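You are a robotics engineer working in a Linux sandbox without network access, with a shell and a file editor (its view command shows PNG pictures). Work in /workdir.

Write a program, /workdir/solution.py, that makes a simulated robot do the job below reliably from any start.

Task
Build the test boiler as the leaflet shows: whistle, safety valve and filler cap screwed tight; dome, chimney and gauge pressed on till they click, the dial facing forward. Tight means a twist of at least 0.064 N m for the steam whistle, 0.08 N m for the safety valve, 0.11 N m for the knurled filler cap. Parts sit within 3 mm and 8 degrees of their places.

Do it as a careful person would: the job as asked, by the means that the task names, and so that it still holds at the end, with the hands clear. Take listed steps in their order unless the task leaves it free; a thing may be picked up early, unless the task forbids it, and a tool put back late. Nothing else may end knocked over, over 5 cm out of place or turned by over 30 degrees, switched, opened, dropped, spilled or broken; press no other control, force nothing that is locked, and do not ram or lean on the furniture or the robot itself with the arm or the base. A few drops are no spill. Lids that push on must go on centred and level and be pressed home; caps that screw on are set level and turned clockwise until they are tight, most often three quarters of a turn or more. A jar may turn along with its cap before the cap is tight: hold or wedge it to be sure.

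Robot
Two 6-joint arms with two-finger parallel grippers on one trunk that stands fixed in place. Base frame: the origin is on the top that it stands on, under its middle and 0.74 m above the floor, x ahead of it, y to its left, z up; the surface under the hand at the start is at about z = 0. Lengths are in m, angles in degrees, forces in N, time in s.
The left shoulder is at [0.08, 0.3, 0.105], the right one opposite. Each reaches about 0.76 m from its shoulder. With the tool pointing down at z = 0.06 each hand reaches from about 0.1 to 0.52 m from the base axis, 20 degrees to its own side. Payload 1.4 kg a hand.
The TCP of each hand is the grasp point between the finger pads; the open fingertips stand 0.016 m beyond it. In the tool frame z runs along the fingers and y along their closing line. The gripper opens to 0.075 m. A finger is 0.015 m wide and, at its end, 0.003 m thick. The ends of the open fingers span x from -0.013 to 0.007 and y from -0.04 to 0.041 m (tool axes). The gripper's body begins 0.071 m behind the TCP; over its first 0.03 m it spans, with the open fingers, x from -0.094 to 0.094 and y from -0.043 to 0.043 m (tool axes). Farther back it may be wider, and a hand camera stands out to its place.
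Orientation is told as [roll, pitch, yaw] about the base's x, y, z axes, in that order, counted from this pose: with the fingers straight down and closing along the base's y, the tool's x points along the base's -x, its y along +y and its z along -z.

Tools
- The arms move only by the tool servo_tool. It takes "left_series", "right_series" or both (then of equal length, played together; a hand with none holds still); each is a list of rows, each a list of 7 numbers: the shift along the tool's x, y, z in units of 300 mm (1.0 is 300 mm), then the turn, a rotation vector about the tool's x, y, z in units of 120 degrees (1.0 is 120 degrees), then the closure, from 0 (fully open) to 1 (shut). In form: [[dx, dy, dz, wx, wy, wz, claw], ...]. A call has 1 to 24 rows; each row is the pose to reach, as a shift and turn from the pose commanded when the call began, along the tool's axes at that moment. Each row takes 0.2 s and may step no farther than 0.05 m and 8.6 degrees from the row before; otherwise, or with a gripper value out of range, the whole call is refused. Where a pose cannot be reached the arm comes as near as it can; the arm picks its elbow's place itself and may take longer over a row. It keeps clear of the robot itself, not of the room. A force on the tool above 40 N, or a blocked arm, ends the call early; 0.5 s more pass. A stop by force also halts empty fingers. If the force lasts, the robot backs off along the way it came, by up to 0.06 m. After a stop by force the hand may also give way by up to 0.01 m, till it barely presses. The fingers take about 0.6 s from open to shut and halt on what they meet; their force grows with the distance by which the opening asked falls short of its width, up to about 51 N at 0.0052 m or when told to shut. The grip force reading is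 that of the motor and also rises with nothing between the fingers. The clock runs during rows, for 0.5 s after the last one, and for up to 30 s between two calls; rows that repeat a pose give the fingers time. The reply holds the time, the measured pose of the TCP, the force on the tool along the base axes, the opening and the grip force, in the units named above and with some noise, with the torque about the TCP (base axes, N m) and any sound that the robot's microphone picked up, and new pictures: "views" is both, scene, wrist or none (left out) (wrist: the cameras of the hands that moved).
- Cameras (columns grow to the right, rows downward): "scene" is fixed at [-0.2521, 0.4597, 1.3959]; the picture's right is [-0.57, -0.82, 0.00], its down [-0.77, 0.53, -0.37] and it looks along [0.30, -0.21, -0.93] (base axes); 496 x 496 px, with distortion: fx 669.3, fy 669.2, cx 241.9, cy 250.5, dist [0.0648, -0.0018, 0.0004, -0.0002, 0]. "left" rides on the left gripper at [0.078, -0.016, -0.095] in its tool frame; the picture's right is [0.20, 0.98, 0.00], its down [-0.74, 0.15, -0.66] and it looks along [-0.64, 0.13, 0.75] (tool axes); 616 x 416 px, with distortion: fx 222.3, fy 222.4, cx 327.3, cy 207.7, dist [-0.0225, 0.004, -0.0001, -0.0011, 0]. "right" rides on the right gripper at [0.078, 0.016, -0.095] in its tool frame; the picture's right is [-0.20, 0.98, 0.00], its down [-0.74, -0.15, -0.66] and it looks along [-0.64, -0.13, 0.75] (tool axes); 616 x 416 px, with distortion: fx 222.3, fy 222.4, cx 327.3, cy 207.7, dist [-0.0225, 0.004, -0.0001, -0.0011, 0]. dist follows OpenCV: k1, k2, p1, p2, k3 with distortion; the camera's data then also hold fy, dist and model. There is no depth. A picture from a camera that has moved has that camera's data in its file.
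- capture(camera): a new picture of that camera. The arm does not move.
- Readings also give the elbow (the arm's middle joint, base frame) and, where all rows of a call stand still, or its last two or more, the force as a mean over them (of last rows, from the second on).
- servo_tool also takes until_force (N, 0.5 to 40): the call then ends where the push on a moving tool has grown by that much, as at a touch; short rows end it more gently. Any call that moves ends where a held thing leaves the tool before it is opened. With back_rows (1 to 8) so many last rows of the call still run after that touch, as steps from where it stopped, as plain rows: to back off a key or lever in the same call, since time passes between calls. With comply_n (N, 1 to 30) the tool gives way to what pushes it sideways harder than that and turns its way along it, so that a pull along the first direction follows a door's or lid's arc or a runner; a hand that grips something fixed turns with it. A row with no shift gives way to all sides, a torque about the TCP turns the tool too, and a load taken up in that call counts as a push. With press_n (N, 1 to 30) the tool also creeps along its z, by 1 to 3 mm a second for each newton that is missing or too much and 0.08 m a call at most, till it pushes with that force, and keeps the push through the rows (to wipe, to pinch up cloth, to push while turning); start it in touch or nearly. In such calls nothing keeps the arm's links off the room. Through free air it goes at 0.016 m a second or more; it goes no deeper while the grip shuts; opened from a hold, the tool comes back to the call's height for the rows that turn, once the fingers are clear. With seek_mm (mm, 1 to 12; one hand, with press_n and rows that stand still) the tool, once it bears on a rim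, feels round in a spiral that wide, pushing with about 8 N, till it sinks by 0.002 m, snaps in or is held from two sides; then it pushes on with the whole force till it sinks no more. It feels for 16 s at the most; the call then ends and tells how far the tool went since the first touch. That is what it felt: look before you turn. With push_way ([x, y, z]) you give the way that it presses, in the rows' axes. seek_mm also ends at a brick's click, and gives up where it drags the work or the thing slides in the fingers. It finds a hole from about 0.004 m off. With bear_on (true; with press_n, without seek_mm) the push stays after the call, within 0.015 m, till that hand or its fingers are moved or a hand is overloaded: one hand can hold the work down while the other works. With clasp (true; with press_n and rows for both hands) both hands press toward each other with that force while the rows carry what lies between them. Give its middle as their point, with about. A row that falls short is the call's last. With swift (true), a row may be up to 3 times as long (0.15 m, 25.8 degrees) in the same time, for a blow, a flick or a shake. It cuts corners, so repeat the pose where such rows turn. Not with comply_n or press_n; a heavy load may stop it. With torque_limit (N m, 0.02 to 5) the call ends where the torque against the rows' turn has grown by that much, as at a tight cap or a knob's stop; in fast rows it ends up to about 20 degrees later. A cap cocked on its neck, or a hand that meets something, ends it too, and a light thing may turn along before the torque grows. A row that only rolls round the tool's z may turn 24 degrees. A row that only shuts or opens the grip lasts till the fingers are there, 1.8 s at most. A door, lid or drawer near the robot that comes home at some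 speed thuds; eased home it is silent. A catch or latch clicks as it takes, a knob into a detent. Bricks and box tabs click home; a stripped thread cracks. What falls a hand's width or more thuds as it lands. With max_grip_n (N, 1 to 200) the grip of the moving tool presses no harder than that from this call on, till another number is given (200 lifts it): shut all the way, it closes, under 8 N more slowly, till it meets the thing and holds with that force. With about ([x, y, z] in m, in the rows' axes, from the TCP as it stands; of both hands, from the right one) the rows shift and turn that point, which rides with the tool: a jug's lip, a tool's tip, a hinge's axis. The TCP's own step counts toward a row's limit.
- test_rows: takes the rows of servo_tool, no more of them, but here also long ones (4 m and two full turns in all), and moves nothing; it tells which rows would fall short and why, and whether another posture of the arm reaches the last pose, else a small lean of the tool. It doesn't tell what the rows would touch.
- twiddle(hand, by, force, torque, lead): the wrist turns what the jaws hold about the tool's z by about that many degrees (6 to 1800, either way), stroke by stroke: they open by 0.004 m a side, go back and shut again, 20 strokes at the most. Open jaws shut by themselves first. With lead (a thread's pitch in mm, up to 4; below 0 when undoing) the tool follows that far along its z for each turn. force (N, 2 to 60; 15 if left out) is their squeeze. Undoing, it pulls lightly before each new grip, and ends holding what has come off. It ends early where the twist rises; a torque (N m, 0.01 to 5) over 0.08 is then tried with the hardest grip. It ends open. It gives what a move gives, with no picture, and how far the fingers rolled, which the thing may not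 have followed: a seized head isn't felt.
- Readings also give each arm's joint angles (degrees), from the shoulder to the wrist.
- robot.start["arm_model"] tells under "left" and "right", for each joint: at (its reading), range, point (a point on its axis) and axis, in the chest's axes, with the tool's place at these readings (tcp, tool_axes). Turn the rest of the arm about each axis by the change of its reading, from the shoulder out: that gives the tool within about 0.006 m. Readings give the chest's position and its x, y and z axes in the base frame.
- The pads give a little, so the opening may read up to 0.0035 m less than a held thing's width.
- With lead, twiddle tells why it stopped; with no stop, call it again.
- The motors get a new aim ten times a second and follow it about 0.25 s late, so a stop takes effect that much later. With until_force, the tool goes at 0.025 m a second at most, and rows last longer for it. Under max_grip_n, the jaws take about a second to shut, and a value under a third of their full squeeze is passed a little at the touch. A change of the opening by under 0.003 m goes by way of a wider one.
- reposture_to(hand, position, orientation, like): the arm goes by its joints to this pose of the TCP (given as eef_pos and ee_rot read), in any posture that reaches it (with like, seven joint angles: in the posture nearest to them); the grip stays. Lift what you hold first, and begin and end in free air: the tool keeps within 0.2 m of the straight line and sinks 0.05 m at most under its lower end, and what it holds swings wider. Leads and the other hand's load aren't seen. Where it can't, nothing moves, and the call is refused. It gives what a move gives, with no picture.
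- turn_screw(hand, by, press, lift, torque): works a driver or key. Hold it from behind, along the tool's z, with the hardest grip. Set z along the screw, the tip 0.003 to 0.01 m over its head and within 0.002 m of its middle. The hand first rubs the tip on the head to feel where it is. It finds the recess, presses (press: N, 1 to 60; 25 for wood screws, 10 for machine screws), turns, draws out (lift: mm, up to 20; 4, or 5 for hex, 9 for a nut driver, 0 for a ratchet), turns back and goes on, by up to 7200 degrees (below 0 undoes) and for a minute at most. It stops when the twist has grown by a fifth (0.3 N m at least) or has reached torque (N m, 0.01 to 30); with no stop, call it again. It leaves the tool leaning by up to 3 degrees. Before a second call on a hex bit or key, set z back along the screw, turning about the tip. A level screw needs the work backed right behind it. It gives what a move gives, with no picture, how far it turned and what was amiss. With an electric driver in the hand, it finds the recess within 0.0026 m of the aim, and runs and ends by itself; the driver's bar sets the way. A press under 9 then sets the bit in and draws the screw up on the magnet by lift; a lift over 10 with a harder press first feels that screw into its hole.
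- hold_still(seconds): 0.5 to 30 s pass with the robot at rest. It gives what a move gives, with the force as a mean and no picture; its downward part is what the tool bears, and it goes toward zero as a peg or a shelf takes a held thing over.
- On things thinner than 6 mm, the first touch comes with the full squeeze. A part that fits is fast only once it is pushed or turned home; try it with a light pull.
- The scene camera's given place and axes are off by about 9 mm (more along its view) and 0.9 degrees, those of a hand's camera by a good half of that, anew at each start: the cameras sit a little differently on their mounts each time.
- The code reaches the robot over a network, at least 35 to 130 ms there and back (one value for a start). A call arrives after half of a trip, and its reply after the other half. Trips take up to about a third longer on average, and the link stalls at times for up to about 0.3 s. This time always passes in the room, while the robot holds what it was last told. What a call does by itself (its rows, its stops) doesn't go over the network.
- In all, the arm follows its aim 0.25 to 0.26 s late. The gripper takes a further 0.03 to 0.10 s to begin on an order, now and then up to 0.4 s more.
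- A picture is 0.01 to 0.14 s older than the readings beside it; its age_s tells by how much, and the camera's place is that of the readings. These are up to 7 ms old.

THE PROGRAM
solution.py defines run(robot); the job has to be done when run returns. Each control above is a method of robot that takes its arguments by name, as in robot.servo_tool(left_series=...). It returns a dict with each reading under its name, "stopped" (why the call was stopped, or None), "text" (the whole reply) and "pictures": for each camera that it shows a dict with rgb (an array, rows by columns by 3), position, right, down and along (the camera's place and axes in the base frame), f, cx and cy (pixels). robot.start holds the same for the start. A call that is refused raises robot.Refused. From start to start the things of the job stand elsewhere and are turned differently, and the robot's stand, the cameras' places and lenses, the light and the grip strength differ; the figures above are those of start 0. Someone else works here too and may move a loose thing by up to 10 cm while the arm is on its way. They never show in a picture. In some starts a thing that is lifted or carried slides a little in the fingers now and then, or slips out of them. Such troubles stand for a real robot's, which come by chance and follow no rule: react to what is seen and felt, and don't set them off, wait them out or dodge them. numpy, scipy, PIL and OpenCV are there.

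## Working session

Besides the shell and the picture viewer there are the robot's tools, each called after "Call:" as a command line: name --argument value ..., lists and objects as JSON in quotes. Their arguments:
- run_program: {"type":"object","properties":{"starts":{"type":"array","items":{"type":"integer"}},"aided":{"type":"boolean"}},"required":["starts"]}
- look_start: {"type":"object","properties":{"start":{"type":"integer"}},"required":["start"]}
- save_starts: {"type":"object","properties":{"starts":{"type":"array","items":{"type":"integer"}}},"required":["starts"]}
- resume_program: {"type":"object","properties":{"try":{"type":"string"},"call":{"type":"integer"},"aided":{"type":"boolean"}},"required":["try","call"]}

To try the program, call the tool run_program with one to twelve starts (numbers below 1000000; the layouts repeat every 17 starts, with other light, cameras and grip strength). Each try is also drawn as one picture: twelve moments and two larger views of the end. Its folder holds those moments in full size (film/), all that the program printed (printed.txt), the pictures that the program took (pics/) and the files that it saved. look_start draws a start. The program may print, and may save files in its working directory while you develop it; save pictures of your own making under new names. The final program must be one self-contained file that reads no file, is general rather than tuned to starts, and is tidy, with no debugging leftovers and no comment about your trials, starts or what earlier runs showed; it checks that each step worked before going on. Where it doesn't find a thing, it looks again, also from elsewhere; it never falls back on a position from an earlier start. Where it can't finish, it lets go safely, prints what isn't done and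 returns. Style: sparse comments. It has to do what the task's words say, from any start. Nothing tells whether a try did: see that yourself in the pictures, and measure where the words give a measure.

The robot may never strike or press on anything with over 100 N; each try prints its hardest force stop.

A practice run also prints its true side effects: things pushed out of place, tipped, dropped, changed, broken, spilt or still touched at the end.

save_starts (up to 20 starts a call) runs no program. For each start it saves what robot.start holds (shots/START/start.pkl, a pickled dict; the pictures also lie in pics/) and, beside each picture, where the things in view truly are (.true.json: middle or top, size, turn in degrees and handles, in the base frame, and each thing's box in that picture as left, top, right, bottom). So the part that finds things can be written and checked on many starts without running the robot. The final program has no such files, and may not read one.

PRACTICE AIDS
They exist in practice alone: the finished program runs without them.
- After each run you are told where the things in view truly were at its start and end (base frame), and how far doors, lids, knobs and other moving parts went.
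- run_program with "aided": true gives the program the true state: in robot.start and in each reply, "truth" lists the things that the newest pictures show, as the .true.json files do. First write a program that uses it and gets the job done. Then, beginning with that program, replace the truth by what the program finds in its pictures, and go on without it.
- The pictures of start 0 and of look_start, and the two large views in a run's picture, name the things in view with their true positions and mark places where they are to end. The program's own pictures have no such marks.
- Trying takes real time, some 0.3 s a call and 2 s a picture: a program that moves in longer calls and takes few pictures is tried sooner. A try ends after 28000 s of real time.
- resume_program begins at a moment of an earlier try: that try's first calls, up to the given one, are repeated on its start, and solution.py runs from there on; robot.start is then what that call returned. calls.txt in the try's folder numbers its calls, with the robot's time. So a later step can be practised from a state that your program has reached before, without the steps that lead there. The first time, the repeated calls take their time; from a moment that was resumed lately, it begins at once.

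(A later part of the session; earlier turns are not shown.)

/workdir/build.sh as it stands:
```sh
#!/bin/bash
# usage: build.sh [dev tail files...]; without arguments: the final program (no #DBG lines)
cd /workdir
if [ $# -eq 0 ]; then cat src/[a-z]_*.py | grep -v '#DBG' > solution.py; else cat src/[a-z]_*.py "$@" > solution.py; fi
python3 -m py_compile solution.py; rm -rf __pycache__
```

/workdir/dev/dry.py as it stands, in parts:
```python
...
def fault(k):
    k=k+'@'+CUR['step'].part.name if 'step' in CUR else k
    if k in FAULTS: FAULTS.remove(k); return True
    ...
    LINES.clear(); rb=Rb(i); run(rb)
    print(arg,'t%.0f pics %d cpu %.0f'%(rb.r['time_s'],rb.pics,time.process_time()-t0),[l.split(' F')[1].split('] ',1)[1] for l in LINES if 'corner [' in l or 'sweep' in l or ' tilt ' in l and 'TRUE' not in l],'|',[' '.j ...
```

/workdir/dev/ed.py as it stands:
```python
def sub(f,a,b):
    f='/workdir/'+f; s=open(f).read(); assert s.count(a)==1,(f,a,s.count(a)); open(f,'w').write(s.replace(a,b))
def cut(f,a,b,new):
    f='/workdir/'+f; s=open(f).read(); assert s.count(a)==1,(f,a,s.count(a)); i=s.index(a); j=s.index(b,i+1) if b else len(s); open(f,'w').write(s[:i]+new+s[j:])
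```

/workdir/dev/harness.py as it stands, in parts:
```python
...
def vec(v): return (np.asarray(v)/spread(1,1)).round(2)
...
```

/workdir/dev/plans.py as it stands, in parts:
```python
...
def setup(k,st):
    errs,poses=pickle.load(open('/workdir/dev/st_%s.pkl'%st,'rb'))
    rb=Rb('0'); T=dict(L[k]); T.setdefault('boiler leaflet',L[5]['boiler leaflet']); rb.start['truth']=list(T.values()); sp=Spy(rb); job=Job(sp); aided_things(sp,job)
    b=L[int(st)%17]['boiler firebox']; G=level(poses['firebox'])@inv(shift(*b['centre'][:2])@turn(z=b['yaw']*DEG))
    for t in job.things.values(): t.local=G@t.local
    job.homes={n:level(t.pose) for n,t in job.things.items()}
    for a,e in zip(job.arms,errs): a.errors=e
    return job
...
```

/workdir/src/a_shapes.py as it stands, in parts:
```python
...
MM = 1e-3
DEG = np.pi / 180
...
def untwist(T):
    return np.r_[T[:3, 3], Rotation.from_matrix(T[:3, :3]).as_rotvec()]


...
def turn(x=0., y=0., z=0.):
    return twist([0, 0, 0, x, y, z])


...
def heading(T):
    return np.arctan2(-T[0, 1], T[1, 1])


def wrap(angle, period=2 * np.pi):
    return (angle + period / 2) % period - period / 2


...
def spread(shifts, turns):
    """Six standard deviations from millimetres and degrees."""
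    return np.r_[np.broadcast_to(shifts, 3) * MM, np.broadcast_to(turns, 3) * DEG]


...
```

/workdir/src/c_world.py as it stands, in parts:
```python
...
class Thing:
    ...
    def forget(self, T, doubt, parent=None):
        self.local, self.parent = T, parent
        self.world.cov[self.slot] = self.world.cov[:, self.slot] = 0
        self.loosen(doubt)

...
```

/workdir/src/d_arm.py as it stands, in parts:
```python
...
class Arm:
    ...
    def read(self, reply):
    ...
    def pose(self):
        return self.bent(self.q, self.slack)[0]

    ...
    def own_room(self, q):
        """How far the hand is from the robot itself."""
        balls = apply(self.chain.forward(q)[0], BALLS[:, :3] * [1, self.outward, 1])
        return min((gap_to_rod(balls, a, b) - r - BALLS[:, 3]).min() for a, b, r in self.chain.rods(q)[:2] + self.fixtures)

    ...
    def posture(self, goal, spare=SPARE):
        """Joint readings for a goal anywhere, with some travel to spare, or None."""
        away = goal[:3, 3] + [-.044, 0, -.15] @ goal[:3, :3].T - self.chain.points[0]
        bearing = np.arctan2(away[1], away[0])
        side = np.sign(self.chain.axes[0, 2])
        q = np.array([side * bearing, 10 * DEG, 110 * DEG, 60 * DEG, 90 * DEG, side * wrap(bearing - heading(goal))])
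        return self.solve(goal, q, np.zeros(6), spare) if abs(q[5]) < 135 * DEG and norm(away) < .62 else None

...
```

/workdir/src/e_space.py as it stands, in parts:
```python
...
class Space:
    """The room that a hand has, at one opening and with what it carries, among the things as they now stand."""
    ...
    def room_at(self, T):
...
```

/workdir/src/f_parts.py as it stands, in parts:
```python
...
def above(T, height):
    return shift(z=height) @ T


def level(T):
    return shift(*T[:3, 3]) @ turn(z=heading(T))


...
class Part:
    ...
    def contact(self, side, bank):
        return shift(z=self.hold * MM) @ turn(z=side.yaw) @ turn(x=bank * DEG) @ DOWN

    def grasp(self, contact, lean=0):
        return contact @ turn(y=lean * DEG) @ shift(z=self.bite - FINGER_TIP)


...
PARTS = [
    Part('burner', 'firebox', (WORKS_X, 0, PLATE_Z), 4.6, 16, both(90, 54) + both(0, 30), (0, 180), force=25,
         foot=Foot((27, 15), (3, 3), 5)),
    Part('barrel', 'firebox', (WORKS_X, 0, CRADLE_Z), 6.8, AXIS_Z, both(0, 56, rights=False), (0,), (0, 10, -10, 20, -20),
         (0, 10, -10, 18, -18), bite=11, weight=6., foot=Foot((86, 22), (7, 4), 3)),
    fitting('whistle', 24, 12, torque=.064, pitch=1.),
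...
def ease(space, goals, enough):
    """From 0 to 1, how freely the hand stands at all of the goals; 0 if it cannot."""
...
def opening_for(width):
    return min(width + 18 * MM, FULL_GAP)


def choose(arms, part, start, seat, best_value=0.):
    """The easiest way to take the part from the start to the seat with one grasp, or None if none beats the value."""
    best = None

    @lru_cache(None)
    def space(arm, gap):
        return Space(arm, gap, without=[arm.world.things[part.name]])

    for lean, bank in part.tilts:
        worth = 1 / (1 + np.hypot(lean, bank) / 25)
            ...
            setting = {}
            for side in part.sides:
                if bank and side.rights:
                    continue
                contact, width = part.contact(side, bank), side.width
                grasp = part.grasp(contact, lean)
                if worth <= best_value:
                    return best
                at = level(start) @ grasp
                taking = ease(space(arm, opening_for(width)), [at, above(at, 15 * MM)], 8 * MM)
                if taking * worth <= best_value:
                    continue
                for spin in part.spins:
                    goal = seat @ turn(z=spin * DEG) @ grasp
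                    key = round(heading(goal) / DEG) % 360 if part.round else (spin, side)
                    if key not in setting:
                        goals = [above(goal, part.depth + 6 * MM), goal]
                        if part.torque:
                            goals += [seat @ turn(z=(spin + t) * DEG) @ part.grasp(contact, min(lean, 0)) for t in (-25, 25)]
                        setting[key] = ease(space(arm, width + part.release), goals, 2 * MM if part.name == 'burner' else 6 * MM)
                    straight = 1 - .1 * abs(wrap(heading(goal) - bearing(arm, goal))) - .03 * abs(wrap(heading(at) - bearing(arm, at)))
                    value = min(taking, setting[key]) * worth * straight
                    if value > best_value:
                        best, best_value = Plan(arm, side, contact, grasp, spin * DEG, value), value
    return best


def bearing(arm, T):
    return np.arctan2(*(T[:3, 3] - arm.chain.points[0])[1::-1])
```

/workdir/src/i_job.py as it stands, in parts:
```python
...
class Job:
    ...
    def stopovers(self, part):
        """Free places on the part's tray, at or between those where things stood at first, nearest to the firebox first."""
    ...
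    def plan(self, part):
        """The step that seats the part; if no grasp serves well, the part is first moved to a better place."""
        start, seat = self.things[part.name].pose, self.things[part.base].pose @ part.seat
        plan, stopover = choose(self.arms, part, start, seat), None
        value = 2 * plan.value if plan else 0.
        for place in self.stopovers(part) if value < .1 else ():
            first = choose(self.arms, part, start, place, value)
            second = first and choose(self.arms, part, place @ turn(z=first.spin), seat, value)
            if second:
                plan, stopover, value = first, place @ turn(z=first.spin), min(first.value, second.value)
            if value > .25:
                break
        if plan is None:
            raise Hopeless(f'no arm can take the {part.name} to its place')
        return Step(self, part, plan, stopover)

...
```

```bash
cd /workdir; python3 - <<'EOF'
import sys; sys.path.insert(0,'dev')
from ed import *
sub('src/f_parts.py','''                at = level(start) @ grasp
                taking = ease(space(arm, opening_for(width)), [at, above(at, 15 * MM)], 8 * MM)
''','''                taking = 1.
                if start is not None:
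                    at = level(start) @ grasp
                    taking = ease(space(arm, opening_for(width)), [at, above(at, 15 * MM)], 8 * MM) * (1 - .03 * askew(arm, at))
''')
cut('src/f_parts.py','                    straight = 1 - .1','                    if value > best_value','''                    value = min(taking, setting[key]) * worth * (1 - .1 * askew(arm, goal))
''')
sub('src/f_parts.py','''def bearing(arm, T):
    return np.arctan2(*(T[:3, 3] - arm.chain.points[0])[1::-1])

''','')
sub('src/f_parts.py','''def choose(arms''','''def bearing(arm, T):
    return np.arctan2(*(T[:3, 3] - arm.chain.points[0])[1::-1])


def askew(arm, T):
    return abs(wrap(heading(T) - bearing(arm, T)))


def choose(arms''')
sub('src/f_parts.py','from the start to the seat with one grasp, or None if none beats the value.','from the start (None: any) to the seat with one grasp, if one beats the value.')
sub('src/i_job.py','''        plan, stopover = choose(self.arms, part, start, seat), None
        value = 2 * plan.value if plan else 0.
        for place in self.stopovers(part) if value < .1 else ():
            first = choose(self.arms, part, start, place, value)
            second = first and choose(self.arms, part, place @ turn(z=first.spin), seat, value)
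            if second:
                plan, stopover, value = first, place @ turn(z=first.spin), min(first.value, second.value)
            if value > .25:
                break
''','''        plan, stopover = choose(self.arms, part, start, seat), None
        value = 2 * plan.value if plan else 0.
        for place in self.stopovers(part):
            if value > .3 or not choose(self.arms, part, None, seat, 1.2 * value + .01):
                break
            first = choose(self.arms, part, start, place, value)
            second = first and choose(self.arms, part, place @ turn(z=first.spin), seat, value)
            if second:
                plan, stopover, value = first, place @ turn(z=first.spin), min(first.value, second.value)
''')
EOF
tail -5 src/f_parts.py; ./build.sh dev/harness.py; export OMP_NUM_THREADS=1; (timeout 550 python3 dev/dry.py 62 63 66 73 75  > /tmp/o0 2>&1 &  timeout 550 python3 dev/dry.py 65 69 71 68:slip@dome,stop@cap,unseen@burner,unseen@burner,held@barrel > /tmp/o5 2>&1; wait); cat /tmp/o0 /tmp/o5 | cut -c1-220
```

```text
                        best, best_value = Plan(arm, side, contact, grasp, spin * DEG, value), value
    return best



the boiler is built
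62 t940 pics 122 cpu 42 ['corner [1 1] 10', 'corner [1 1] 10', 'sweep 27 107 187', 'sweep 62 92 202', 'sweep 62 92 122'] | ['gauge [ 4.47 -0. 39.15 114.04 -114.04 -24.24] 0']
the boiler is built
63 t964 pics 129 cpu 47 ['corner [1 1] 10', 'corner [1 1] 10', 'sweep 57 137 217', 'sweep 62 92 202', 'sweep 47 77 107'] | ['gauge [ 4.47 -0. 39.15 114.04 -114.04 -24.24] 0']
the boiler is built
66 t963 pics 129 cpu 42 ['corner [1 1] 10', 'corner [1 1] 10', 'sweep 57 137 217', 'sweep 62 92 202', 'sweep 47 77 107'] | ['gauge [ 4.47 -0. 39.15 114.04 -114.04 -24.24] 0']
the boiler is built
73 t944 pics 122 cpu 42 ['corner [-1  1] 10', 'corner [1 1] 10', 'sweep 42 122 202', 'sweep 62 92 202', 'sweep 47 77 107'] | ['gauge [ 4.47 -0. 39.15 114.04 -114.04 -24.24] 0']
the boiler is built
75 t956 pics 129 cpu 46 ['corner [1 1] 10', 'corner [1 1] 10', 'sweep -18 62 142', 'sweep 62 92 202', 'sweep 47 77 107'] | ['gauge [ 4.47 -0. 39.15 114.04 -114.04 -24.24] 0']
the boiler is built
65 t909 pics 130 cpu 45 ['corner [ 1 -1] 10', 'corner [-1 -1] 7', 'sweep 22 122 142', 'sweep -48 32 112', 'sweep 22 122 182'] | ['gauge [ 3.76 -0. 39.44 -177.27 0. 31.26] 0']
the boiler is built
69 t877 pics 123 cpu 38 ['corner [ 1 -1] 10', 'corner [-1 -1] 7', 'sweep 52 152 172', 'sweep -48 32 112', 'sweep 237 317 397'] | ['gauge [ 3.76 -0. 39.44 -177.27 0. 31.26] 0']
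the boiler is built
71 t878 pics 123 cpu 30 ['corner [ 1 -1] 10', 'corner [-1 -1] 7', 'sweep 52 152 172', 'sweep -48 32 112', 'sweep 237 317 397'] | ['gauge [ 3.76 -0. 39.44 -177.27 0. 31.26] 0']
the burner is not where it was
the dome has slipped out of the fingers
the boiler is built
68:slip@dome,stop@cap,unseen@burner,unseen@burner,held@barrel t943 pics 138 cpu 41 ['corner [ 1 -1] 10', 'corner [-1 -1] 7', 'sweep -8 92 112', 'sweep 57 137 217', 'sweep 237 317 397', 'sweep 247 317 327'] | ['gauge [ -1
```

```bash
cd /workdir; sed -i "s/\[-1:\],flush=True)/if 'relay' in l],flush=True)/; s/for l in LINES if 'PLAN' in l\]if/for l in LINES if 'PLAN' in l and/; s/and 'relay'/and 'relay'/" dev/dry.py; tail -1 dev/dry.py | cut -c200-; export OMP_NUM_THREADS=1; cat > /tmp/t1.py <<'EOF'
import sys
sys.argv=['x']
exec(open('/workdir/dev/plans.py').read())
for st,k in (('63',12),('66',15),('75',7),('62',11),('73',5),('64',10)):
    job=setup(k,st)
    for p in PARTS[:7]:
        t=job.things[p.name]; t.forget(p.seat,spread(.1,.1),job.things[p.base])
    part=PARTS[7]; thing=job.things['gauge']; seat=job.things[part.base].pose@part.seat; arm=job.arms[1]
    a=choose(job.arms,part,thing.pose,seat); b=choose(job.arms,part,None,seat)
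    print(st,k,a.value,vec(untwist(a.contact))[3:],b.value)
    side=part.sides[2]; sp_=Space(arm,opening_for(side.width),without=[thing]); row=[]
    for bank,lean in ((18,0),(24,-10),(24,0),(24,10),(30,-10),(30,0)):
        at=level(thing.pose)@part.grasp(part.contact(side,bank),lean); q=arm.posture(at,-8*DEG)
        row.append('%2d/%3d/%s '%(sp_.room_at(at)/MM,arm.own_room(q)/MM,(q/DEG).round()[3:]) if q is not None else '     -      ')
    print(*row)
EOF
python3 /tmp/t1.py
```

```text
 not in l],'|',[' '.join(l.split('PLAN')[1].split()) for l in LINES if 'PLAN' in l and 'relay' in l],flush=True)
63 12 0.08608673926511187 [ 114.04 -114.04  -24.24] 0.13089930360005422
15/136/[ 81.  80. -55.]  12/147/[ 80.  70. -60.]  13/131/[ 87.  77. -58.]  12/112/[ 94.  84. -55.]  10/140/[ 87.  67. -62.]  10/123/[ 94.  74. -60.] 
66 15 0.060376916481195884 [ 114.04 -114.04  -24.24] 0.10601052546367953
15/136/[ 78.  81. -53.]  12/146/[ 79.  70. -58.]  13/131/[ 85.  78. -55.]  12/111/[ 91.  84. -53.]  10/139/[ 86.  68. -60.]  11/122/[ 92.  75. -58.] 
75 7 0.043574830900223 [ 114.04 -114.04  -24.24] 0.09214952144067697
15/145/[ 78.  82. -59.]  12/153/[ 80.  72. -64.]  13/140/[ 85.  80. -61.]  12/124/[ 90.  87. -58.]  10/147/[ 87.  70. -66.]  10/133/[ 92.  77. -63.] 
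62 11 0.016736712728684676 [ 110.4  -110.4   -29.58] 0.0264473401437476
15/109/[ 80.  79. -43.]  12/119/[ 77.  68. -47.]  13/106/[ 86.  75. -46.]  12/ 88/[ 94.  81. -45.]  10/117/[ 83.  65. -50.]  10/102/[ 91.  71. -49.] 
73 5 0.07331462930673785 [ 114.04 -114.04  -24.24] 0.07331462930673785
15/132/[ 73.  81. -50.]  12/142/[ 72.  71. -55.]  13/132/[ 79.  78. -53.]  12/117/[ 86.  84. -51.]  10/141/[ 78.  68. -58.]  10/130/[ 85.  75. -56.] 
64 10 0.00038930255148240353 [ 114.04 -114.04  -24.24] 0.07247853680703897
15/135/[ 84.  82. -57.]  12/145/[ 84.  71. -61.]  13/127/[ 91.  79. -59.]       -       10/135/[ 92.  69. -64.]       -      
```

```bash
cd /workdir
./build.sh dev/harness.py
```

```text
(no output)
```

Call:
run_program --starts '[76,77,78,79,80,82,85,87,90,92]' --aided true

```text
start 76: the program ran to its end; ended at 1376 s after 651 calls; force stops 0; side effects: none; picture: runs/032_start76/film.png
truly, at the start (base frame, m): ceramic burner middle [0.133, 0.445, 0.012], turned -90.0 degrees; copper boiler barrel middle [0.207, 0.495, 0.042], turned -90.0 degrees; steam whistle middle [0.138, -0.046, 0.024], turned -91.0 degrees; safety valve middle [0.137, -0.112, 0.02], turned -91.0 degrees; knurled filler cap middle [0.136, -0.178, 0.014], turned -91.0 degrees; brass steam dome middle [0.214, -0.046, 0.018], turned -91.0 degrees; black chimney middle [0.213, -0.112, 0.04], turned -91.0 degrees; pressure gauge middle [0.212, -0.178, 0.027], turned -91.0 degrees; boiler leaflet middle [0.45, 0.193, 0.133], turned -104.0 degrees; boiler firebox middle [0.185, 0.195, 0.03], turned -90.0 degrees; shallow cream tray middle [0.175, 0.495, 0.007], turned -90.0 degrees; shallow white tray middle [0.175, -0.112, 0.007], turned -91.0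 degrees; yellow duster middle [0.562, 0.524, 0.019], its own corners [[0.654, 0.587, 0.015], [0.647, 0.48, 0.003], [0.454, 0.465, 0.005], [0.603, 0.625, 0.015]], 30% lying open; blue sock middle [0.4, 0.669, 0.003], its own corners (two of the hem, then the upper outer ends) [[0.219, 0.713, 0.006], [0.394, 0.585, 0.002], [0.594, 0.684, 0.003], [0.557, 0.75, 0.006]], the middle of its top edge [0.372, 0.681, 0.002], 100% lying open
truly, at the end (base frame, m): ceramic burner middle [0.185, 0.205, 0.02], turned 90.0 degrees; copper boiler barrel middle [0.185, 0.206, 0.074], turned -90.0 degrees; steam whistle middle [0.185, 0.25, 0.123], turned -38.0 degrees; safety valve middle [0.185, 0.162, 0.119], turned -65.0 degrees; knurled filler cap middle [0.185, 0.12, 0.113], turned -146.0 degrees; brass steam dome middle [0.185, 0.206, 0.117], turned -15.0 degrees; black chimney middle [0.185, 0.292, 0.139], turned -10.0 degrees; pressure gauge middle [0.155, 0.077, 0.075], turned -90.0 degrees; boiler leaflet middle [0.45, 0.193, 0.133], turned -104.0 degrees; boiler firebox middle [0.185, 0.195, 0.03], turned -90.0 degrees; shallow white tray middle [0.175, -0.112, 0.007], turned -91.0 degrees; shallow cream tray middle [0.175, 0.495, 0.007], turned -90.0 degrees
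the boiler is built

start 77: the program ran to its end; ended at 1247 s after 584 calls; force stops 0; side effects: none; picture: runs/032_start77/film.png
truly, at the start (base frame, m): ceramic burner middle [0.133, 0.445, 0.012], turned -90.0 degrees; copper boiler barrel middle [0.207, 0.495, 0.042], turned -90.0 degrees; steam whistle middle [0.135, -0.049, 0.024], turned -88.0 degrees; safety valve middle [0.137, -0.115, 0.02], turned -88.0 degrees; knurled filler cap middle [0.139, -0.181, 0.014], turned -88.0 degrees; brass steam dome middle [0.211, -0.047, 0.018], turned -88.0 degrees; black chimney middle [0.213, -0.113, 0.04], turned -88.0 degrees; pressure gauge middle [0.215, -0.179, 0.027], turned -88.0 degrees; boiler leaflet middle [0.413, 0.177, 0.133], turned -99.0 degrees; boiler firebox middle [0.185, 0.195, 0.03], turned -90.0 degrees; shallow cream tray middle [0.175, 0.495, 0.007], turned -90.0 degrees; shallow white tray middle [0.175, -0.114, 0.007], turned -88.0 degrees; yellow duster middle [0.562, 0.524, 0.019], its own corners [[0.654, 0.587, 0.015], [0.647, 0.48, 0.003], [0.454, 0.465, 0.005], [0.603, 0.625, 0.015]], 30% lying open; blue sock middle [0.4, 0.669, 0.003], its own corners (two of the hem, then the upper outer ends) [[0.219, 0.713, 0.006], [0.394, 0.585, 0.002], [0.594, 0.684, 0.003], [0.557, 0.75, 0.006]], the middle of its top edge [0.372, 0.681, 0.002], 100% lying open
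truly, at the end (base frame, m): copper boiler barrel middle [0.185, 0.206, 0.074], turned -90.0 degrees; steam whistle middle [0.185, 0.25, 0.123], turned 0.0 degrees; safety valve middle [0.185, 0.162, 0.119], turned -74.0 degrees; knurled filler cap middle [0.185, 0.12, 0.113], turned -144.0 degrees; brass steam dome middle [0.185, 0.206, 0.117], turned -116.0 degrees; black chimney middle [0.185, 0.292, 0.139], turned -9.0 degrees; pressure gauge middle [0.155, 0.077, 0.075], turned -90.0 degrees; boiler leaflet middle [0.413, 0.177, 0.133], turned -99.0 degrees; boiler firebox middle [0.185, 0.195, 0.03], turned -90.0 degrees; shallow cream tray middle [0.175, 0.495, 0.007], turned -90.0 degrees; shallow white tray middle [0.175, -0.114, 0.007], turned -88.0 degrees
the boiler is built

start 78: the program ran to its end; ended at 2597 s after 1252 calls; force stops 0; side effects: none; picture: runs/032_start78/film.png
truly, at the start (base frame, m): ceramic burner middle [0.133, 0.045, 0.012], turned -90.0 degrees; copper boiler barrel middle [0.207, 0.095, 0.042], turned -90.0 degrees; steam whistle middle [0.145, -0.462, 0.024], turned -96.0 degrees; safety valve middle [0.139, -0.527, 0.02], turned -96.0 degrees; knurled filler cap middle [0.132, -0.593, 0.014], turned -96.0 degrees; brass steam dome middle [0.221, -0.469, 0.018], turned -96.0 degrees; black chimney middle [0.214, -0.535, 0.04], turned -96.0 degrees; pressure gauge middle [0.208, -0.601, 0.027], turned -96.0 degrees; blue sock middle [0.4, 0.269, 0.003], its own corners (two of the hem, then the upper outer ends) [[0.219, 0.313, 0.006], [0.394, 0.185, 0.002], [0.594, 0.284, 0.003], [0.557, 0.35, 0.006]], the middle of its top edge [0.372, 0.281, 0.002], 100% lying open; blue sock middle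 [0.4, 0.386, 0.003], its own corners (two of the hem, then the upper outer ends) [[0.219, 0.43, 0.006], [0.394, 0.302, 0.002], [0.594, 0.401, 0.003], [0.557, 0.467, 0.006]], the middle of its top edge [0.372, 0.398, 0.002], 100% lying open; shallow white tray middle [0.176, -0.531, 0.007], turned -96.0 degrees; yellow duster middle [0.562, 0.124, 0.019], its own corners [[0.654, 0.187, 0.015], [0.647, 0.08, 0.003], [0.454, 0.065, 0.005], [0.603, 0.225, 0.015]], 30% lying open; shallow cream tray middle [0.175, 0.095, 0.007], turned -90.0 degrees; boiler firebox middle [0.185, -0.205, 0.03], turned -90.0 degrees
truly, at the end (base frame, m): ceramic burner middle [0.185, -0.195, 0.02], turned -90.0 degrees; copper boiler barrel middle [0.185, -0.195, 0.074], turned -90.0 degrees; black chimney middle [0.185, -0.109, 0.139], turned 37.0 degrees; boiler leaflet middle [0.441, -0.243, 0.133], turned -104.0 degrees; blue sock middle [0.4, 0.269, 0.003], its own corners (two of the hem, then the upper outer ends) [[0.219, 0.313, 0.006], [0.394, 0.185, 0.002], [0.594, 0.284, 0.003], [0.557, 0.35, 0.006]], the middle of its top edge [0.372, 0.281, 0.002], 100% lying open; blue sock middle [0.4, 0.386, 0.003], its own corners (two of the hem, then the upper outer ends) [[0.219, 0.43, 0.006], [0.394, 0.302, 0.002], [0.594, 0.401, 0.003], [0.557, 0.467, 0.006]], the middle of its top edge [0.372, 0.398, 0.002], 100% lying open; boiler firebox middle [0.185, -0.205, 0.03], turned -90.0 degrees; shallow cream tray middle [0.175, 0.097, 0.007], turned -90.0 degrees; shallow white tray middle [0.176, -0.531, 0.007], turned -96.0 degrees
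the firebox is not where it was
the firebox is not where it was
the firebox is not where it was
the gauge does not click
the gauge does not click
the gauge does not click
giving up: the gauge could not be fitted
not done: gauge

start 79: the program ran to its end; ended at 1562 s after 692 calls; force stops 0; side effects: none; picture: runs/032_start79/film.png
truly, at the start (base frame, m): ceramic burner middle [0.133, 0.045, 0.012], turned -90.0 degrees; copper boiler barrel middle [0.207, 0.095, 0.042], turned -90.0 degrees; steam whistle middle [0.17, -0.434, 0.024], turned -115.0 degrees; safety valve middle [0.142, -0.493, 0.02], turned -115.0 degrees; knurled filler cap middle [0.114, -0.553, 0.014], turned -115.0 degrees; brass steam dome middle [0.239, -0.466, 0.018], turned -115.0 degrees; black chimney middle [0.211, -0.526, 0.04], turned -115.0 degrees; pressure gauge middle [0.183, -0.586, 0.027], turned -115.0 degrees; blue sock middle [0.4, 0.269, 0.003], its own corners (two of the hem, then the upper outer ends) [[0.219, 0.313, 0.006], [0.394, 0.185, 0.002], [0.594, 0.284, 0.003], [0.557, 0.35, 0.006]], the middle of its top edge [0.372, 0.281, 0.002], 100% lying open; blue sock middle [0.4, 0.386, 0.003], its own corners (two of the hem, then the upper outer ends) [[0.219, 0.43, 0.006], [0.394, 0.302, 0.002], [0.594, 0.401, 0.003], [0.557, 0.467, 0.006]], the middle of its top edge [0.372, 0.398, 0.002], 100% lying open; shallow white tray middle [0.177, -0.51, 0.007], turned -115.0 degrees; yellow duster middle [0.562, 0.124, 0.019], its own corners [[0.654, 0.187, 0.015], [0.647, 0.08, 0.003], [0.454, 0.065, 0.005], [0.603, 0.225, 0.015]], 30% lying open; shallow cream tray middle [0.175, 0.095, 0.007], turned -90.0 degrees; boiler firebox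 middle [0.185, -0.205, 0.03], turned -90.0 degrees
truly, at the end (base frame, m): ceramic burner middle [0.185, -0.195, 0.02], turned -90.0 degrees; copper boiler barrel middle [0.185, -0.195, 0.074], turned -90.0 degrees; steam whistle middle [0.186, -0.151, 0.123], turned 5.0 degrees; safety valve middle [0.185, -0.239, 0.119], turned 14.0 degrees; knurled filler cap middle [0.185, -0.281, 0.113], turned -128.0 degrees; brass steam dome middle [0.185, -0.195, 0.117], turned -115.0 degrees; black chimney middle [0.186, -0.109, 0.139], turned 3.0 degrees; pressure gauge middle [0.182, -0.582, 0.027], turned -115.0 degrees; boiler leaflet middle [0.46, -0.241, 0.133], turned -95.0 degrees; blue sock middle [0.4, 0.269, 0.003], its own corners (two of the hem, then the upper outer ends) [[0.219, 0.313, 0.006], [0.394, 0.185, 0.002], [0.594, 0.284, 0.003], [0.557, 0.35, 0.006]], the middle of its top edge [0.372, 0.281, 0.002], 100% lying open; blue sock middle [0.4, 0.386, 0.003], its own corners (two of the hem, then the upper outer ends) [[0.219, 0.43, 0.006], [0.394, 0.302, 0.002], [0.594, 0.401, 0.003], [0.557, 0.467, 0.006]], the middle of its top edge [0.372, 0.398, 0.002], 100% lying open; boiler firebox middle [0.185, -0.205, 0.03], turned -90.0 degrees; shallow cream tray middle [0.175, 0.095, 0.007], turned -90.0 degrees; shallow white tray middle [0.176, -0.51, 0.007], turned -115.0 degrees
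the firebox is not where it was
the firebox is not where it was
giving up: the firebox is not to be found
not done: gauge

start 80: the program ran to its end; ended at 2542 s after 1191 calls; force stops 0; side effects: none; picture: runs/032_start80/film.png
truly, at the start (base frame, m): ceramic burner middle [0.133, 0.045, 0.012], turned -90.0 degrees; copper boiler barrel middle [0.207, 0.095, 0.042], turned -90.0 degrees; steam whistle middle [0.153, -0.448, 0.024], turned -102.0 degrees; safety valve middle [0.139, -0.513, 0.02], turned -102.0 degrees; knurled filler cap middle [0.125, -0.577, 0.014], turned -102.0 degrees; brass steam dome middle [0.227, -0.464, 0.018], turned -102.0 degrees; black chimney middle [0.213, -0.528, 0.04], turned -102.0 degrees; pressure gauge middle [0.2, -0.593, 0.027], turned -102.0 degrees; blue sock middle [0.4, 0.269, 0.003], its own corners (two of the hem, then the upper outer ends) [[0.219, 0.313, 0.006], [0.394, 0.185, 0.002], [0.594, 0.284, 0.003], [0.557, 0.35, 0.006]], the middle of its top edge [0.372, 0.281, 0.002], 100% lying open; blue sock middle [0.4, 0.386, 0.003], its own corners (two of the hem, then the upper outer ends) [[0.219, 0.43, 0.006], [0.394, 0.302, 0.002], [0.594, 0.401, 0.003], [0.557, 0.467, 0.006]], the middle of its top edge [0.372, 0.398, 0.002], 100% lying open; shallow white tray middle [0.176, -0.52, 0.007], turned -102.0 degrees; yellow duster middle [0.562, 0.124, 0.019], its own corners [[0.654, 0.187, 0.015], [0.647, 0.08, 0.003], [0.454, 0.065, 0.005], [0.603, 0.225, 0.015]], 30% lying open; shallow cream tray middle [0.175, 0.095, 0.007], turned -90.0 degrees; boiler firebox middle [0.185, -0.205, 0.03], turned -90.0 degrees
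truly, at the end (base frame, m): ceramic burner middle [0.185, -0.196, 0.02], turned -91.0 degrees; copper boiler barrel middle [0.185, -0.196, 0.074], turned -90.0 degrees; steam whistle middle [0.185, -0.152, 0.123], turned 43.0 degrees; safety valve middle [0.185, -0.24, 0.119], turned -24.0 degrees; knurled filler cap middle [0.185, -0.282, 0.113], turned -30.0 degrees; brass steam dome middle [0.185, -0.196, 0.117], turned -51.0 degrees; black chimney middle [0.186, -0.11, 0.139], turned 17.0 degrees; boiler leaflet middle [0.429, -0.244, 0.133], turned -90.0 degrees; blue sock middle [0.4, 0.269, 0.003], its own corners (two of the hem, then the upper outer ends) [[0.219, 0.313, 0.006], [0.394, 0.185, 0.002], [0.594, 0.284, 0.003], [0.557, 0.35, 0.006]], the middle of its top edge [0.372, 0.281, 0.002], 100% lying open; boiler firebox middle [0.185, -0.205, 0.03], turned -90.0 degrees; blue sock middle [0.4, 0.386, 0.003], its own corners (two of the hem, then the upper outer ends) [[0.219, 0.43, 0.006], [0.394, 0.302, 0.002], [0.594, 0.401, 0.003], [0.557, 0.467, 0.006]], the middle of its top edge [0.372, 0.398, 0.002], 100% lying open; shallow cream tray middle [0.175, 0.095, 0.007], turned -90.0 degrees; shallow white tray middle [0.176, -0.52, 0.007], turned -102.0 degrees
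the firebox is not where it was
the firebox is not where it was
the firebox is not where it was
the firebox is not where it was
the firebox is not where it was
the gauge does not click
the gauge does not click
giving up: the gauge could not be fitted
not done: gauge

start 82: the program ran to its end; ended at 1259 s after 603 calls; force stops 0; side effects: none; picture: runs/032_start82/film.png
truly, at the start (base frame, m): ceramic burner middle [0.133, 0.445, 0.012], turned -90.0 degrees; copper boiler barrel middle [0.207, 0.495, 0.042], turned -90.0 degrees; steam whistle middle [0.136, -0.063, 0.024], turned -91.0 degrees; safety valve middle [0.135, -0.129, 0.02], turned -91.0 degrees; knurled filler cap middle [0.135, -0.195, 0.014], turned -91.0 degrees; brass steam dome middle [0.212, -0.063, 0.018], turned -91.0 degrees; black chimney middle [0.211, -0.129, 0.04], turned -91.0 degrees; pressure gauge middle [0.21, -0.195, 0.027], turned -91.0 degrees; boiler leaflet middle [0.441, 0.172, 0.133], turned -82.0 degrees; boiler firebox middle [0.185, 0.195, 0.03], turned -90.0 degrees; shallow cream tray middle [0.175, 0.495, 0.007], turned -90.0 degrees; shallow white tray middle [0.173, -0.129, 0.007], turned -91.0 degrees; yellow duster middle [0.562, 0.524, 0.019], its own corners [[0.654, 0.587, 0.015], [0.647, 0.48, 0.003], [0.454, 0.465, 0.005], [0.603, 0.625, 0.015]], 30% lying open; blue sock middle [0.4, 0.669, 0.003], its own corners (two of the hem, then the upper outer ends) [[0.219, 0.713, 0.006], [0.394, 0.585, 0.002], [0.594, 0.684, 0.003], [0.557, 0.75, 0.006]], the middle of its top edge [0.372, 0.681, 0.002], 100% lying open
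truly, at the end (base frame, m): copper boiler barrel middle [0.185, 0.205, 0.074], turned -90.0 degrees; steam whistle middle [0.185, 0.249, 0.123], turned 43.0 degrees; safety valve middle [0.185, 0.161, 0.119], turned -143.0 degrees; knurled filler cap middle [0.185, 0.119, 0.113], turned 104.0 degrees; brass steam dome middle [0.185, 0.205, 0.117], turned -148.0 degrees; black chimney middle [0.186, 0.291, 0.139], turned -10.0 degrees; pressure gauge middle [0.155, 0.077, 0.075], turned -90.0 degrees; boiler leaflet middle [0.441, 0.172, 0.133], turned -82.0 degrees; boiler firebox middle [0.185, 0.195, 0.03], turned -90.0 degrees; shallow white tray middle [0.173, -0.129, 0.007], turned -91.0 degrees; shallow cream tray middle [0.175, 0.495, 0.007], turned -90.0 degrees
the boiler is built

start 85: the program ran to its end; ended at 1229 s after 588 calls; force stops 0; side effects: none; picture: runs/032_start85/film.png
truly, at the start (base frame, m): copper boiler barrel middle [0.207, 0.495, 0.042], turned -90.0 degrees; steam whistle middle [0.141, -0.021, 0.024], turned -95.0 degrees; safety valve middle [0.136, -0.087, 0.02], turned -95.0 degrees; knurled filler cap middle [0.131, -0.153, 0.014], turned -95.0 degrees; brass steam dome middle [0.217, -0.027, 0.018], turned -95.0 degrees; black chimney middle [0.211, -0.093, 0.04], turned -95.0 degrees; pressure gauge middle [0.206, -0.159, 0.027], turned -95.0 degrees; boiler leaflet middle [0.427, 0.205, 0.133], turned -90.0 degrees; boiler firebox middle [0.185, 0.195, 0.03], turned -90.0 degrees; shallow cream tray middle [0.175, 0.495, 0.007], turned -90.0 degrees; shallow white tray middle [0.174, -0.09, 0.007], turned -95.0 degrees; yellow duster middle [0.562, 0.524, 0.019], its own corners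 [[0.654, 0.587, 0.015], [0.647, 0.48, 0.003], [0.454, 0.465, 0.005], [0.603, 0.625, 0.015]], 30% lying open; blue sock middle [0.4, 0.669, 0.003], its own corners (two of the hem, then the upper outer ends) [[0.219, 0.713, 0.006], [0.394, 0.585, 0.002], [0.594, 0.684, 0.003], [0.557, 0.75, 0.006]], the middle of its top edge [0.372, 0.681, 0.002], 100% lying open
truly, at the end (base frame, m): ceramic burner middle [0.185, 0.205, 0.02], turned 90.0 degrees; copper boiler barrel middle [0.185, 0.205, 0.074], turned -90.0 degrees; steam whistle middle [0.185, 0.249, 0.123], turned -24.0 degrees; safety valve middle [0.185, 0.161, 0.119], turned -72.0 degrees; knurled filler cap middle [0.185, 0.119, 0.113], turned -171.0 degrees; brass steam dome middle [0.185, 0.205, 0.117], turned -158.0 degrees; black chimney middle [0.185, 0.291, 0.139], turned -11.0 degrees; pressure gauge middle [0.155, 0.077, 0.075], turned -90.0 degrees; boiler leaflet middle [0.427, 0.205, 0.133], turned -90.0 degrees; boiler firebox middle [0.185, 0.195, 0.03], turned -90.0 degrees; shallow cream tray middle [0.175, 0.495, 0.007], turned -90.0 degrees; shallow white tray middle [0.174, -0.09, 0.007], turned -95.0 degrees
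the boiler is built

start 87: the program ran to its end; ended at 1556 s after 749 calls; force stops 0; side effects: none; picture: runs/032_start87/film.png
truly, at the start (base frame, m): ceramic burner middle [0.133, 0.445, 0.012], turned -90.0 degrees; copper boiler barrel middle [0.207, 0.495, 0.042], turned -90.0 degrees; steam whistle middle [0.147, -0.046, 0.024], turned -100.0 degrees; safety valve middle [0.136, -0.111, 0.02], turned -100.0 degrees; knurled filler cap middle [0.125, -0.176, 0.014], turned -100.0 degrees; brass steam dome middle [0.222, -0.06, 0.018], turned -100.0 degrees; black chimney middle [0.211, -0.125, 0.04], turned -100.0 degrees; pressure gauge middle [0.199, -0.19, 0.027], turned -100.0 degrees; boiler leaflet middle [0.438, 0.175, 0.133], turned -98.0 degrees; boiler firebox middle [0.185, 0.195, 0.03], turned -90.0 degrees; shallow cream tray middle [0.175, 0.495, 0.007], turned -90.0 degrees; shallow white tray middle [0.173, -0.118, 0.007], turned -100.0 degrees; yellow duster middle [0.562, 0.524, 0.019], its own corners [[0.654, 0.587, 0.015], [0.647, 0.48, 0.003], [0.454, 0.465, 0.005], [0.603, 0.625, 0.015]], 30% lying open; blue sock middle [0.4, 0.669, 0.003], its own corners (two of the hem, then the upper outer ends) [[0.219, 0.713, 0.006], [0.394, 0.585, 0.002], [0.594, 0.684, 0.003], [0.557, 0.75, 0.006]], the middle of its top edge [0.372, 0.681, 0.002], 100% lying open
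truly, at the end (base frame, m): ceramic burner middle [0.185, 0.205, 0.02], turned 90.0 degrees; copper boiler barrel middle [0.185, 0.205, 0.074], turned -90.0 degrees; steam whistle middle [0.185, 0.249, 0.123], turned -2.0 degrees; safety valve middle [0.185, 0.161, 0.119], turned -134.0 degrees; knurled filler cap middle [0.185, 0.119, 0.113], turned -47.0 degrees; brass steam dome middle [0.185, 0.205, 0.117], turned 160.0 degrees; black chimney middle [0.185, 0.291, 0.139], turned -15.0 degrees; pressure gauge middle [0.155, 0.077, 0.075], turned -90.0 degrees; boiler leaflet middle [0.438, 0.175, 0.133], turned -98.0 degrees; boiler firebox middle [0.185, 0.195, 0.03], turned -90.0 degrees; shallow cream tray middle [0.175, 0.495, 0.007], turned -90.0 degrees; shallow white tray middle [0.173, -0.118, 0.007], turned -100.0 degrees
the burner has slipped out of the fingers
the barrel has slipped out of the fingers
moved: cap
the boiler is built

start 90: the program ran to its end; ended at 1841 s after 827 calls; force stops 0; side effects: none; picture: runs/032_start90/film.png
truly, at the start (base frame, m): ceramic burner middle [0.135, 0.043, 0.012], turned -92.0 degrees; copper boiler barrel middle [0.211, 0.09, 0.042], turned -92.0 degrees; steam whistle middle [0.167, -0.429, 0.024], turned -112.0 degrees; safety valve middle [0.142, -0.49, 0.02], turned -112.0 degrees; knurled filler cap middle [0.118, -0.551, 0.014], turned -112.0 degrees; brass steam dome middle [0.238, -0.457, 0.018], turned -112.0 degrees; black chimney middle [0.213, -0.518, 0.04], turned -112.0 degrees; pressure gauge middle [0.188, -0.58, 0.027], turned -112.0 degrees; blue sock middle [0.4, 0.269, 0.003], its own corners (two of the hem, then the upper outer ends) [[0.219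, 0.313, 0.006], [0.394, 0.185, 0.002], [0.594, 0.284, 0.003], [0.557, 0.35, 0.006]], the middle of its top edge [0.372, 0.281, 0.002], 100% lying open; blue sock middle [0.4, 0.386, 0.003], its own corners (two of the hem, then the upper outer ends) [[0.219, 0.43, 0.006], [0.394, 0.302, 0.002], [0.594, 0.401, 0.003], [0.557, 0.467, 0.006]], the middle of its top edge [0.372, 0.398, 0.002], 100% lying open; shallow white tray middle [0.178, -0.504, 0.007], turned -112.0 degrees; yellow duster middle [0.562, 0.124, 0.019], its own corners [[0.654, 0.187, 0.015], [0.647, 0.08, 0.003], [0.454, 0.065, 0.005], [0.603, 0.225, 0.015]], 30% lying open; shallow cream tray middle [0.179, 0.092, 0.007], turned -92.0 degrees; boiler firebox middle [0.185, -0.205, 0.03], turned -90.0 degrees
truly, at the end (base frame, m): ceramic burner middle [0.185, -0.196, 0.02], turned -90.0 degrees; copper boiler barrel middle [0.186, -0.195, 0.074], turned -90.0 degrees; steam whistle middle [0.186, -0.151, 0.123], turned 13.0 degrees; safety valve middle [0.185, -0.239, 0.119], turned -36.0 degrees; knurled filler cap middle [0.185, -0.281, 0.113], turned -33.0 degrees; brass steam dome middle [0.186, -0.195, 0.117], turned -50.0 degrees; black chimney middle [0.186, -0.109, 0.139], turned 7.0 degrees; pressure gauge middle [0.187, -0.576, 0.027], turned -110.0 degrees; boiler leaflet middle [0.442, -0.242, 0.133], turned -92.0 degrees; boiler firebox middle [0.185, -0.205, 0.03], turned -90.0 degrees; blue sock middle [0.4, 0.269, 0.003], its own corners (two of the hem, then the upper outer ends) [[0.219, 0.313, 0.006], [0.394, 0.185, 0.002], [0.594, 0.284, 0.003], [0.557, 0.35, 0.006]], the middle of its top edge [0.372, 0.281, 0.002], 100% lying open; blue sock middle [0.4, 0.386, 0.003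], its own corners (two of the hem, then the upper outer ends) [[0.219, 0.43, 0.006], [0.394, 0.302, 0.002], [0.594, 0.401, 0.003], [0.557, 0.467, 0.006]], the middle of its top edge [0.372, 0.398, 0.002], 100% lying open; shallow white tray middle [0.178, -0.504, 0.007], turned -112.0 degrees; shallow cream tray middle [0.179, 0.092, 0.007], turned -92.0 degrees
the firebox is not where it was
the firebox is not where it was
the firebox is not where it was
the firebox is not where it was
the firebox is not where it was
the firebox is not where it was
the firebox is not where it was
giving up: the gauge could not be fitted
not done: gauge

start 92: the program ran to its end; ended at 3206 s after 1536 calls; force stops 0; side effects: none; picture: runs/032_start92/film.png
truly, at the start (base frame, m): ceramic burner middle [0.12, 0.044, 0.012], turned -94.0 degrees; copper boiler barrel middle [0.197, 0.089, 0.042], turned -94.0 degrees; steam whistle middle [0.137, -0.439, 0.024], turned -90.0 degrees; safety valve middle [0.137, -0.505, 0.02], turned -90.0 degrees; knurled filler cap middle [0.137, -0.571, 0.014], turned -90.0 degrees; brass steam dome middle [0.213, -0.439, 0.018], turned -90.0 degrees; black chimney middle [0.213, -0.505, 0.04], turned -90.0 degrees; pressure gauge middle [0.213, -0.571, 0.027], turned -90.0 degrees; blue sock middle [0.4, 0.269, 0.003], its own corners (two of the hem, then the upper outer ends) [[0.219, 0.313, 0.006], [0.394, 0.185, 0.002], [0.594, 0.284, 0.003], [0.557, 0.35, 0.006]], the middle of its top edge [0.372, 0.281, 0.002], 100% lying open; blue sock middle [0.4, 0.386, 0.003], its own corners (two of the hem, then the upper outer ends) [[0.219, 0.43, 0.006], [0.394, 0.302, 0.002], [0.594, 0.401, 0.003], [0.557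, 0.467, 0.006]], the middle of its top edge [0.372, 0.398, 0.002], 100% lying open; shallow white tray middle [0.175, -0.505, 0.007], turned -90.0 degrees; yellow duster middle [0.562, 0.124, 0.019], its own corners [[0.654, 0.187, 0.015], [0.647, 0.08, 0.003], [0.454, 0.065, 0.005], [0.603, 0.225, 0.015]], 30% lying open; shallow cream tray middle [0.166, 0.091, 0.007], turned -94.0 degrees; boiler firebox middle [0.185, -0.205, 0.03], turned -90.0 degrees
truly, at the end (base frame, m): ceramic burner middle [0.185, -0.196, 0.02], turned -90.0 degrees; copper boiler barrel middle [0.185, -0.195, 0.074], turned -90.0 degrees; steam whistle middle [0.185, -0.151, 0.123], turned -31.0 degrees; safety valve middle [0.185, -0.239, 0.119], turned -14.0 degrees; knurled filler cap middle [0.185, -0.281, 0.113], turned -12.0 degrees; brass steam dome middle [0.185, -0.195, 0.117], turned -54.0 degrees; black chimney middle [0.185, -0.109, 0.139], turned 31.0 degrees; pressure gauge middle [0.166, -0.43, 0.027], turned -88.0 degrees; boiler leaflet middle [0.413, -0.232, 0.133], turned -88.0 degrees; blue sock middle [0.4, 0.269, 0.003], its own corners (two of the hem, then the upper outer ends) [[0.219, 0.313, 0.006], [0.394, 0.185, 0.002], [0.594, 0.284, 0.003], [0.557, 0.35, 0.006]], the middle of its top edge [0.372, 0.281, 0.002], 100% lying open; boiler firebox middle [0.185, -0.205, 0.03], turned -90.0 degrees; blue sock middle [0.4, 0.386, 0.003], its own corners (two of the hem, then the upper outer ends) [[0.219, 0.43, 0.006], [0.394, 0.302, 0.002], [0.594, 0.401, 0.003], [0.557, 0.467, 0.006]], the middle of its top edge [0.372, 0.398, 0.002], 100% lying open; shallow white tray middle [0.175, -0.505, 0.007], turned -90.0 degrees; shallow cream tray middle [0.165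, 0.091, 0.007], turned -94.0 degrees
the barrel has slipped out of the fingers
the firebox is not where it was
the gauge does not click
the gauge does not click
the gauge does not click
the gauge does not click
the gauge does not click
giving up: the gauge could not be fitted
not done: gauge
```

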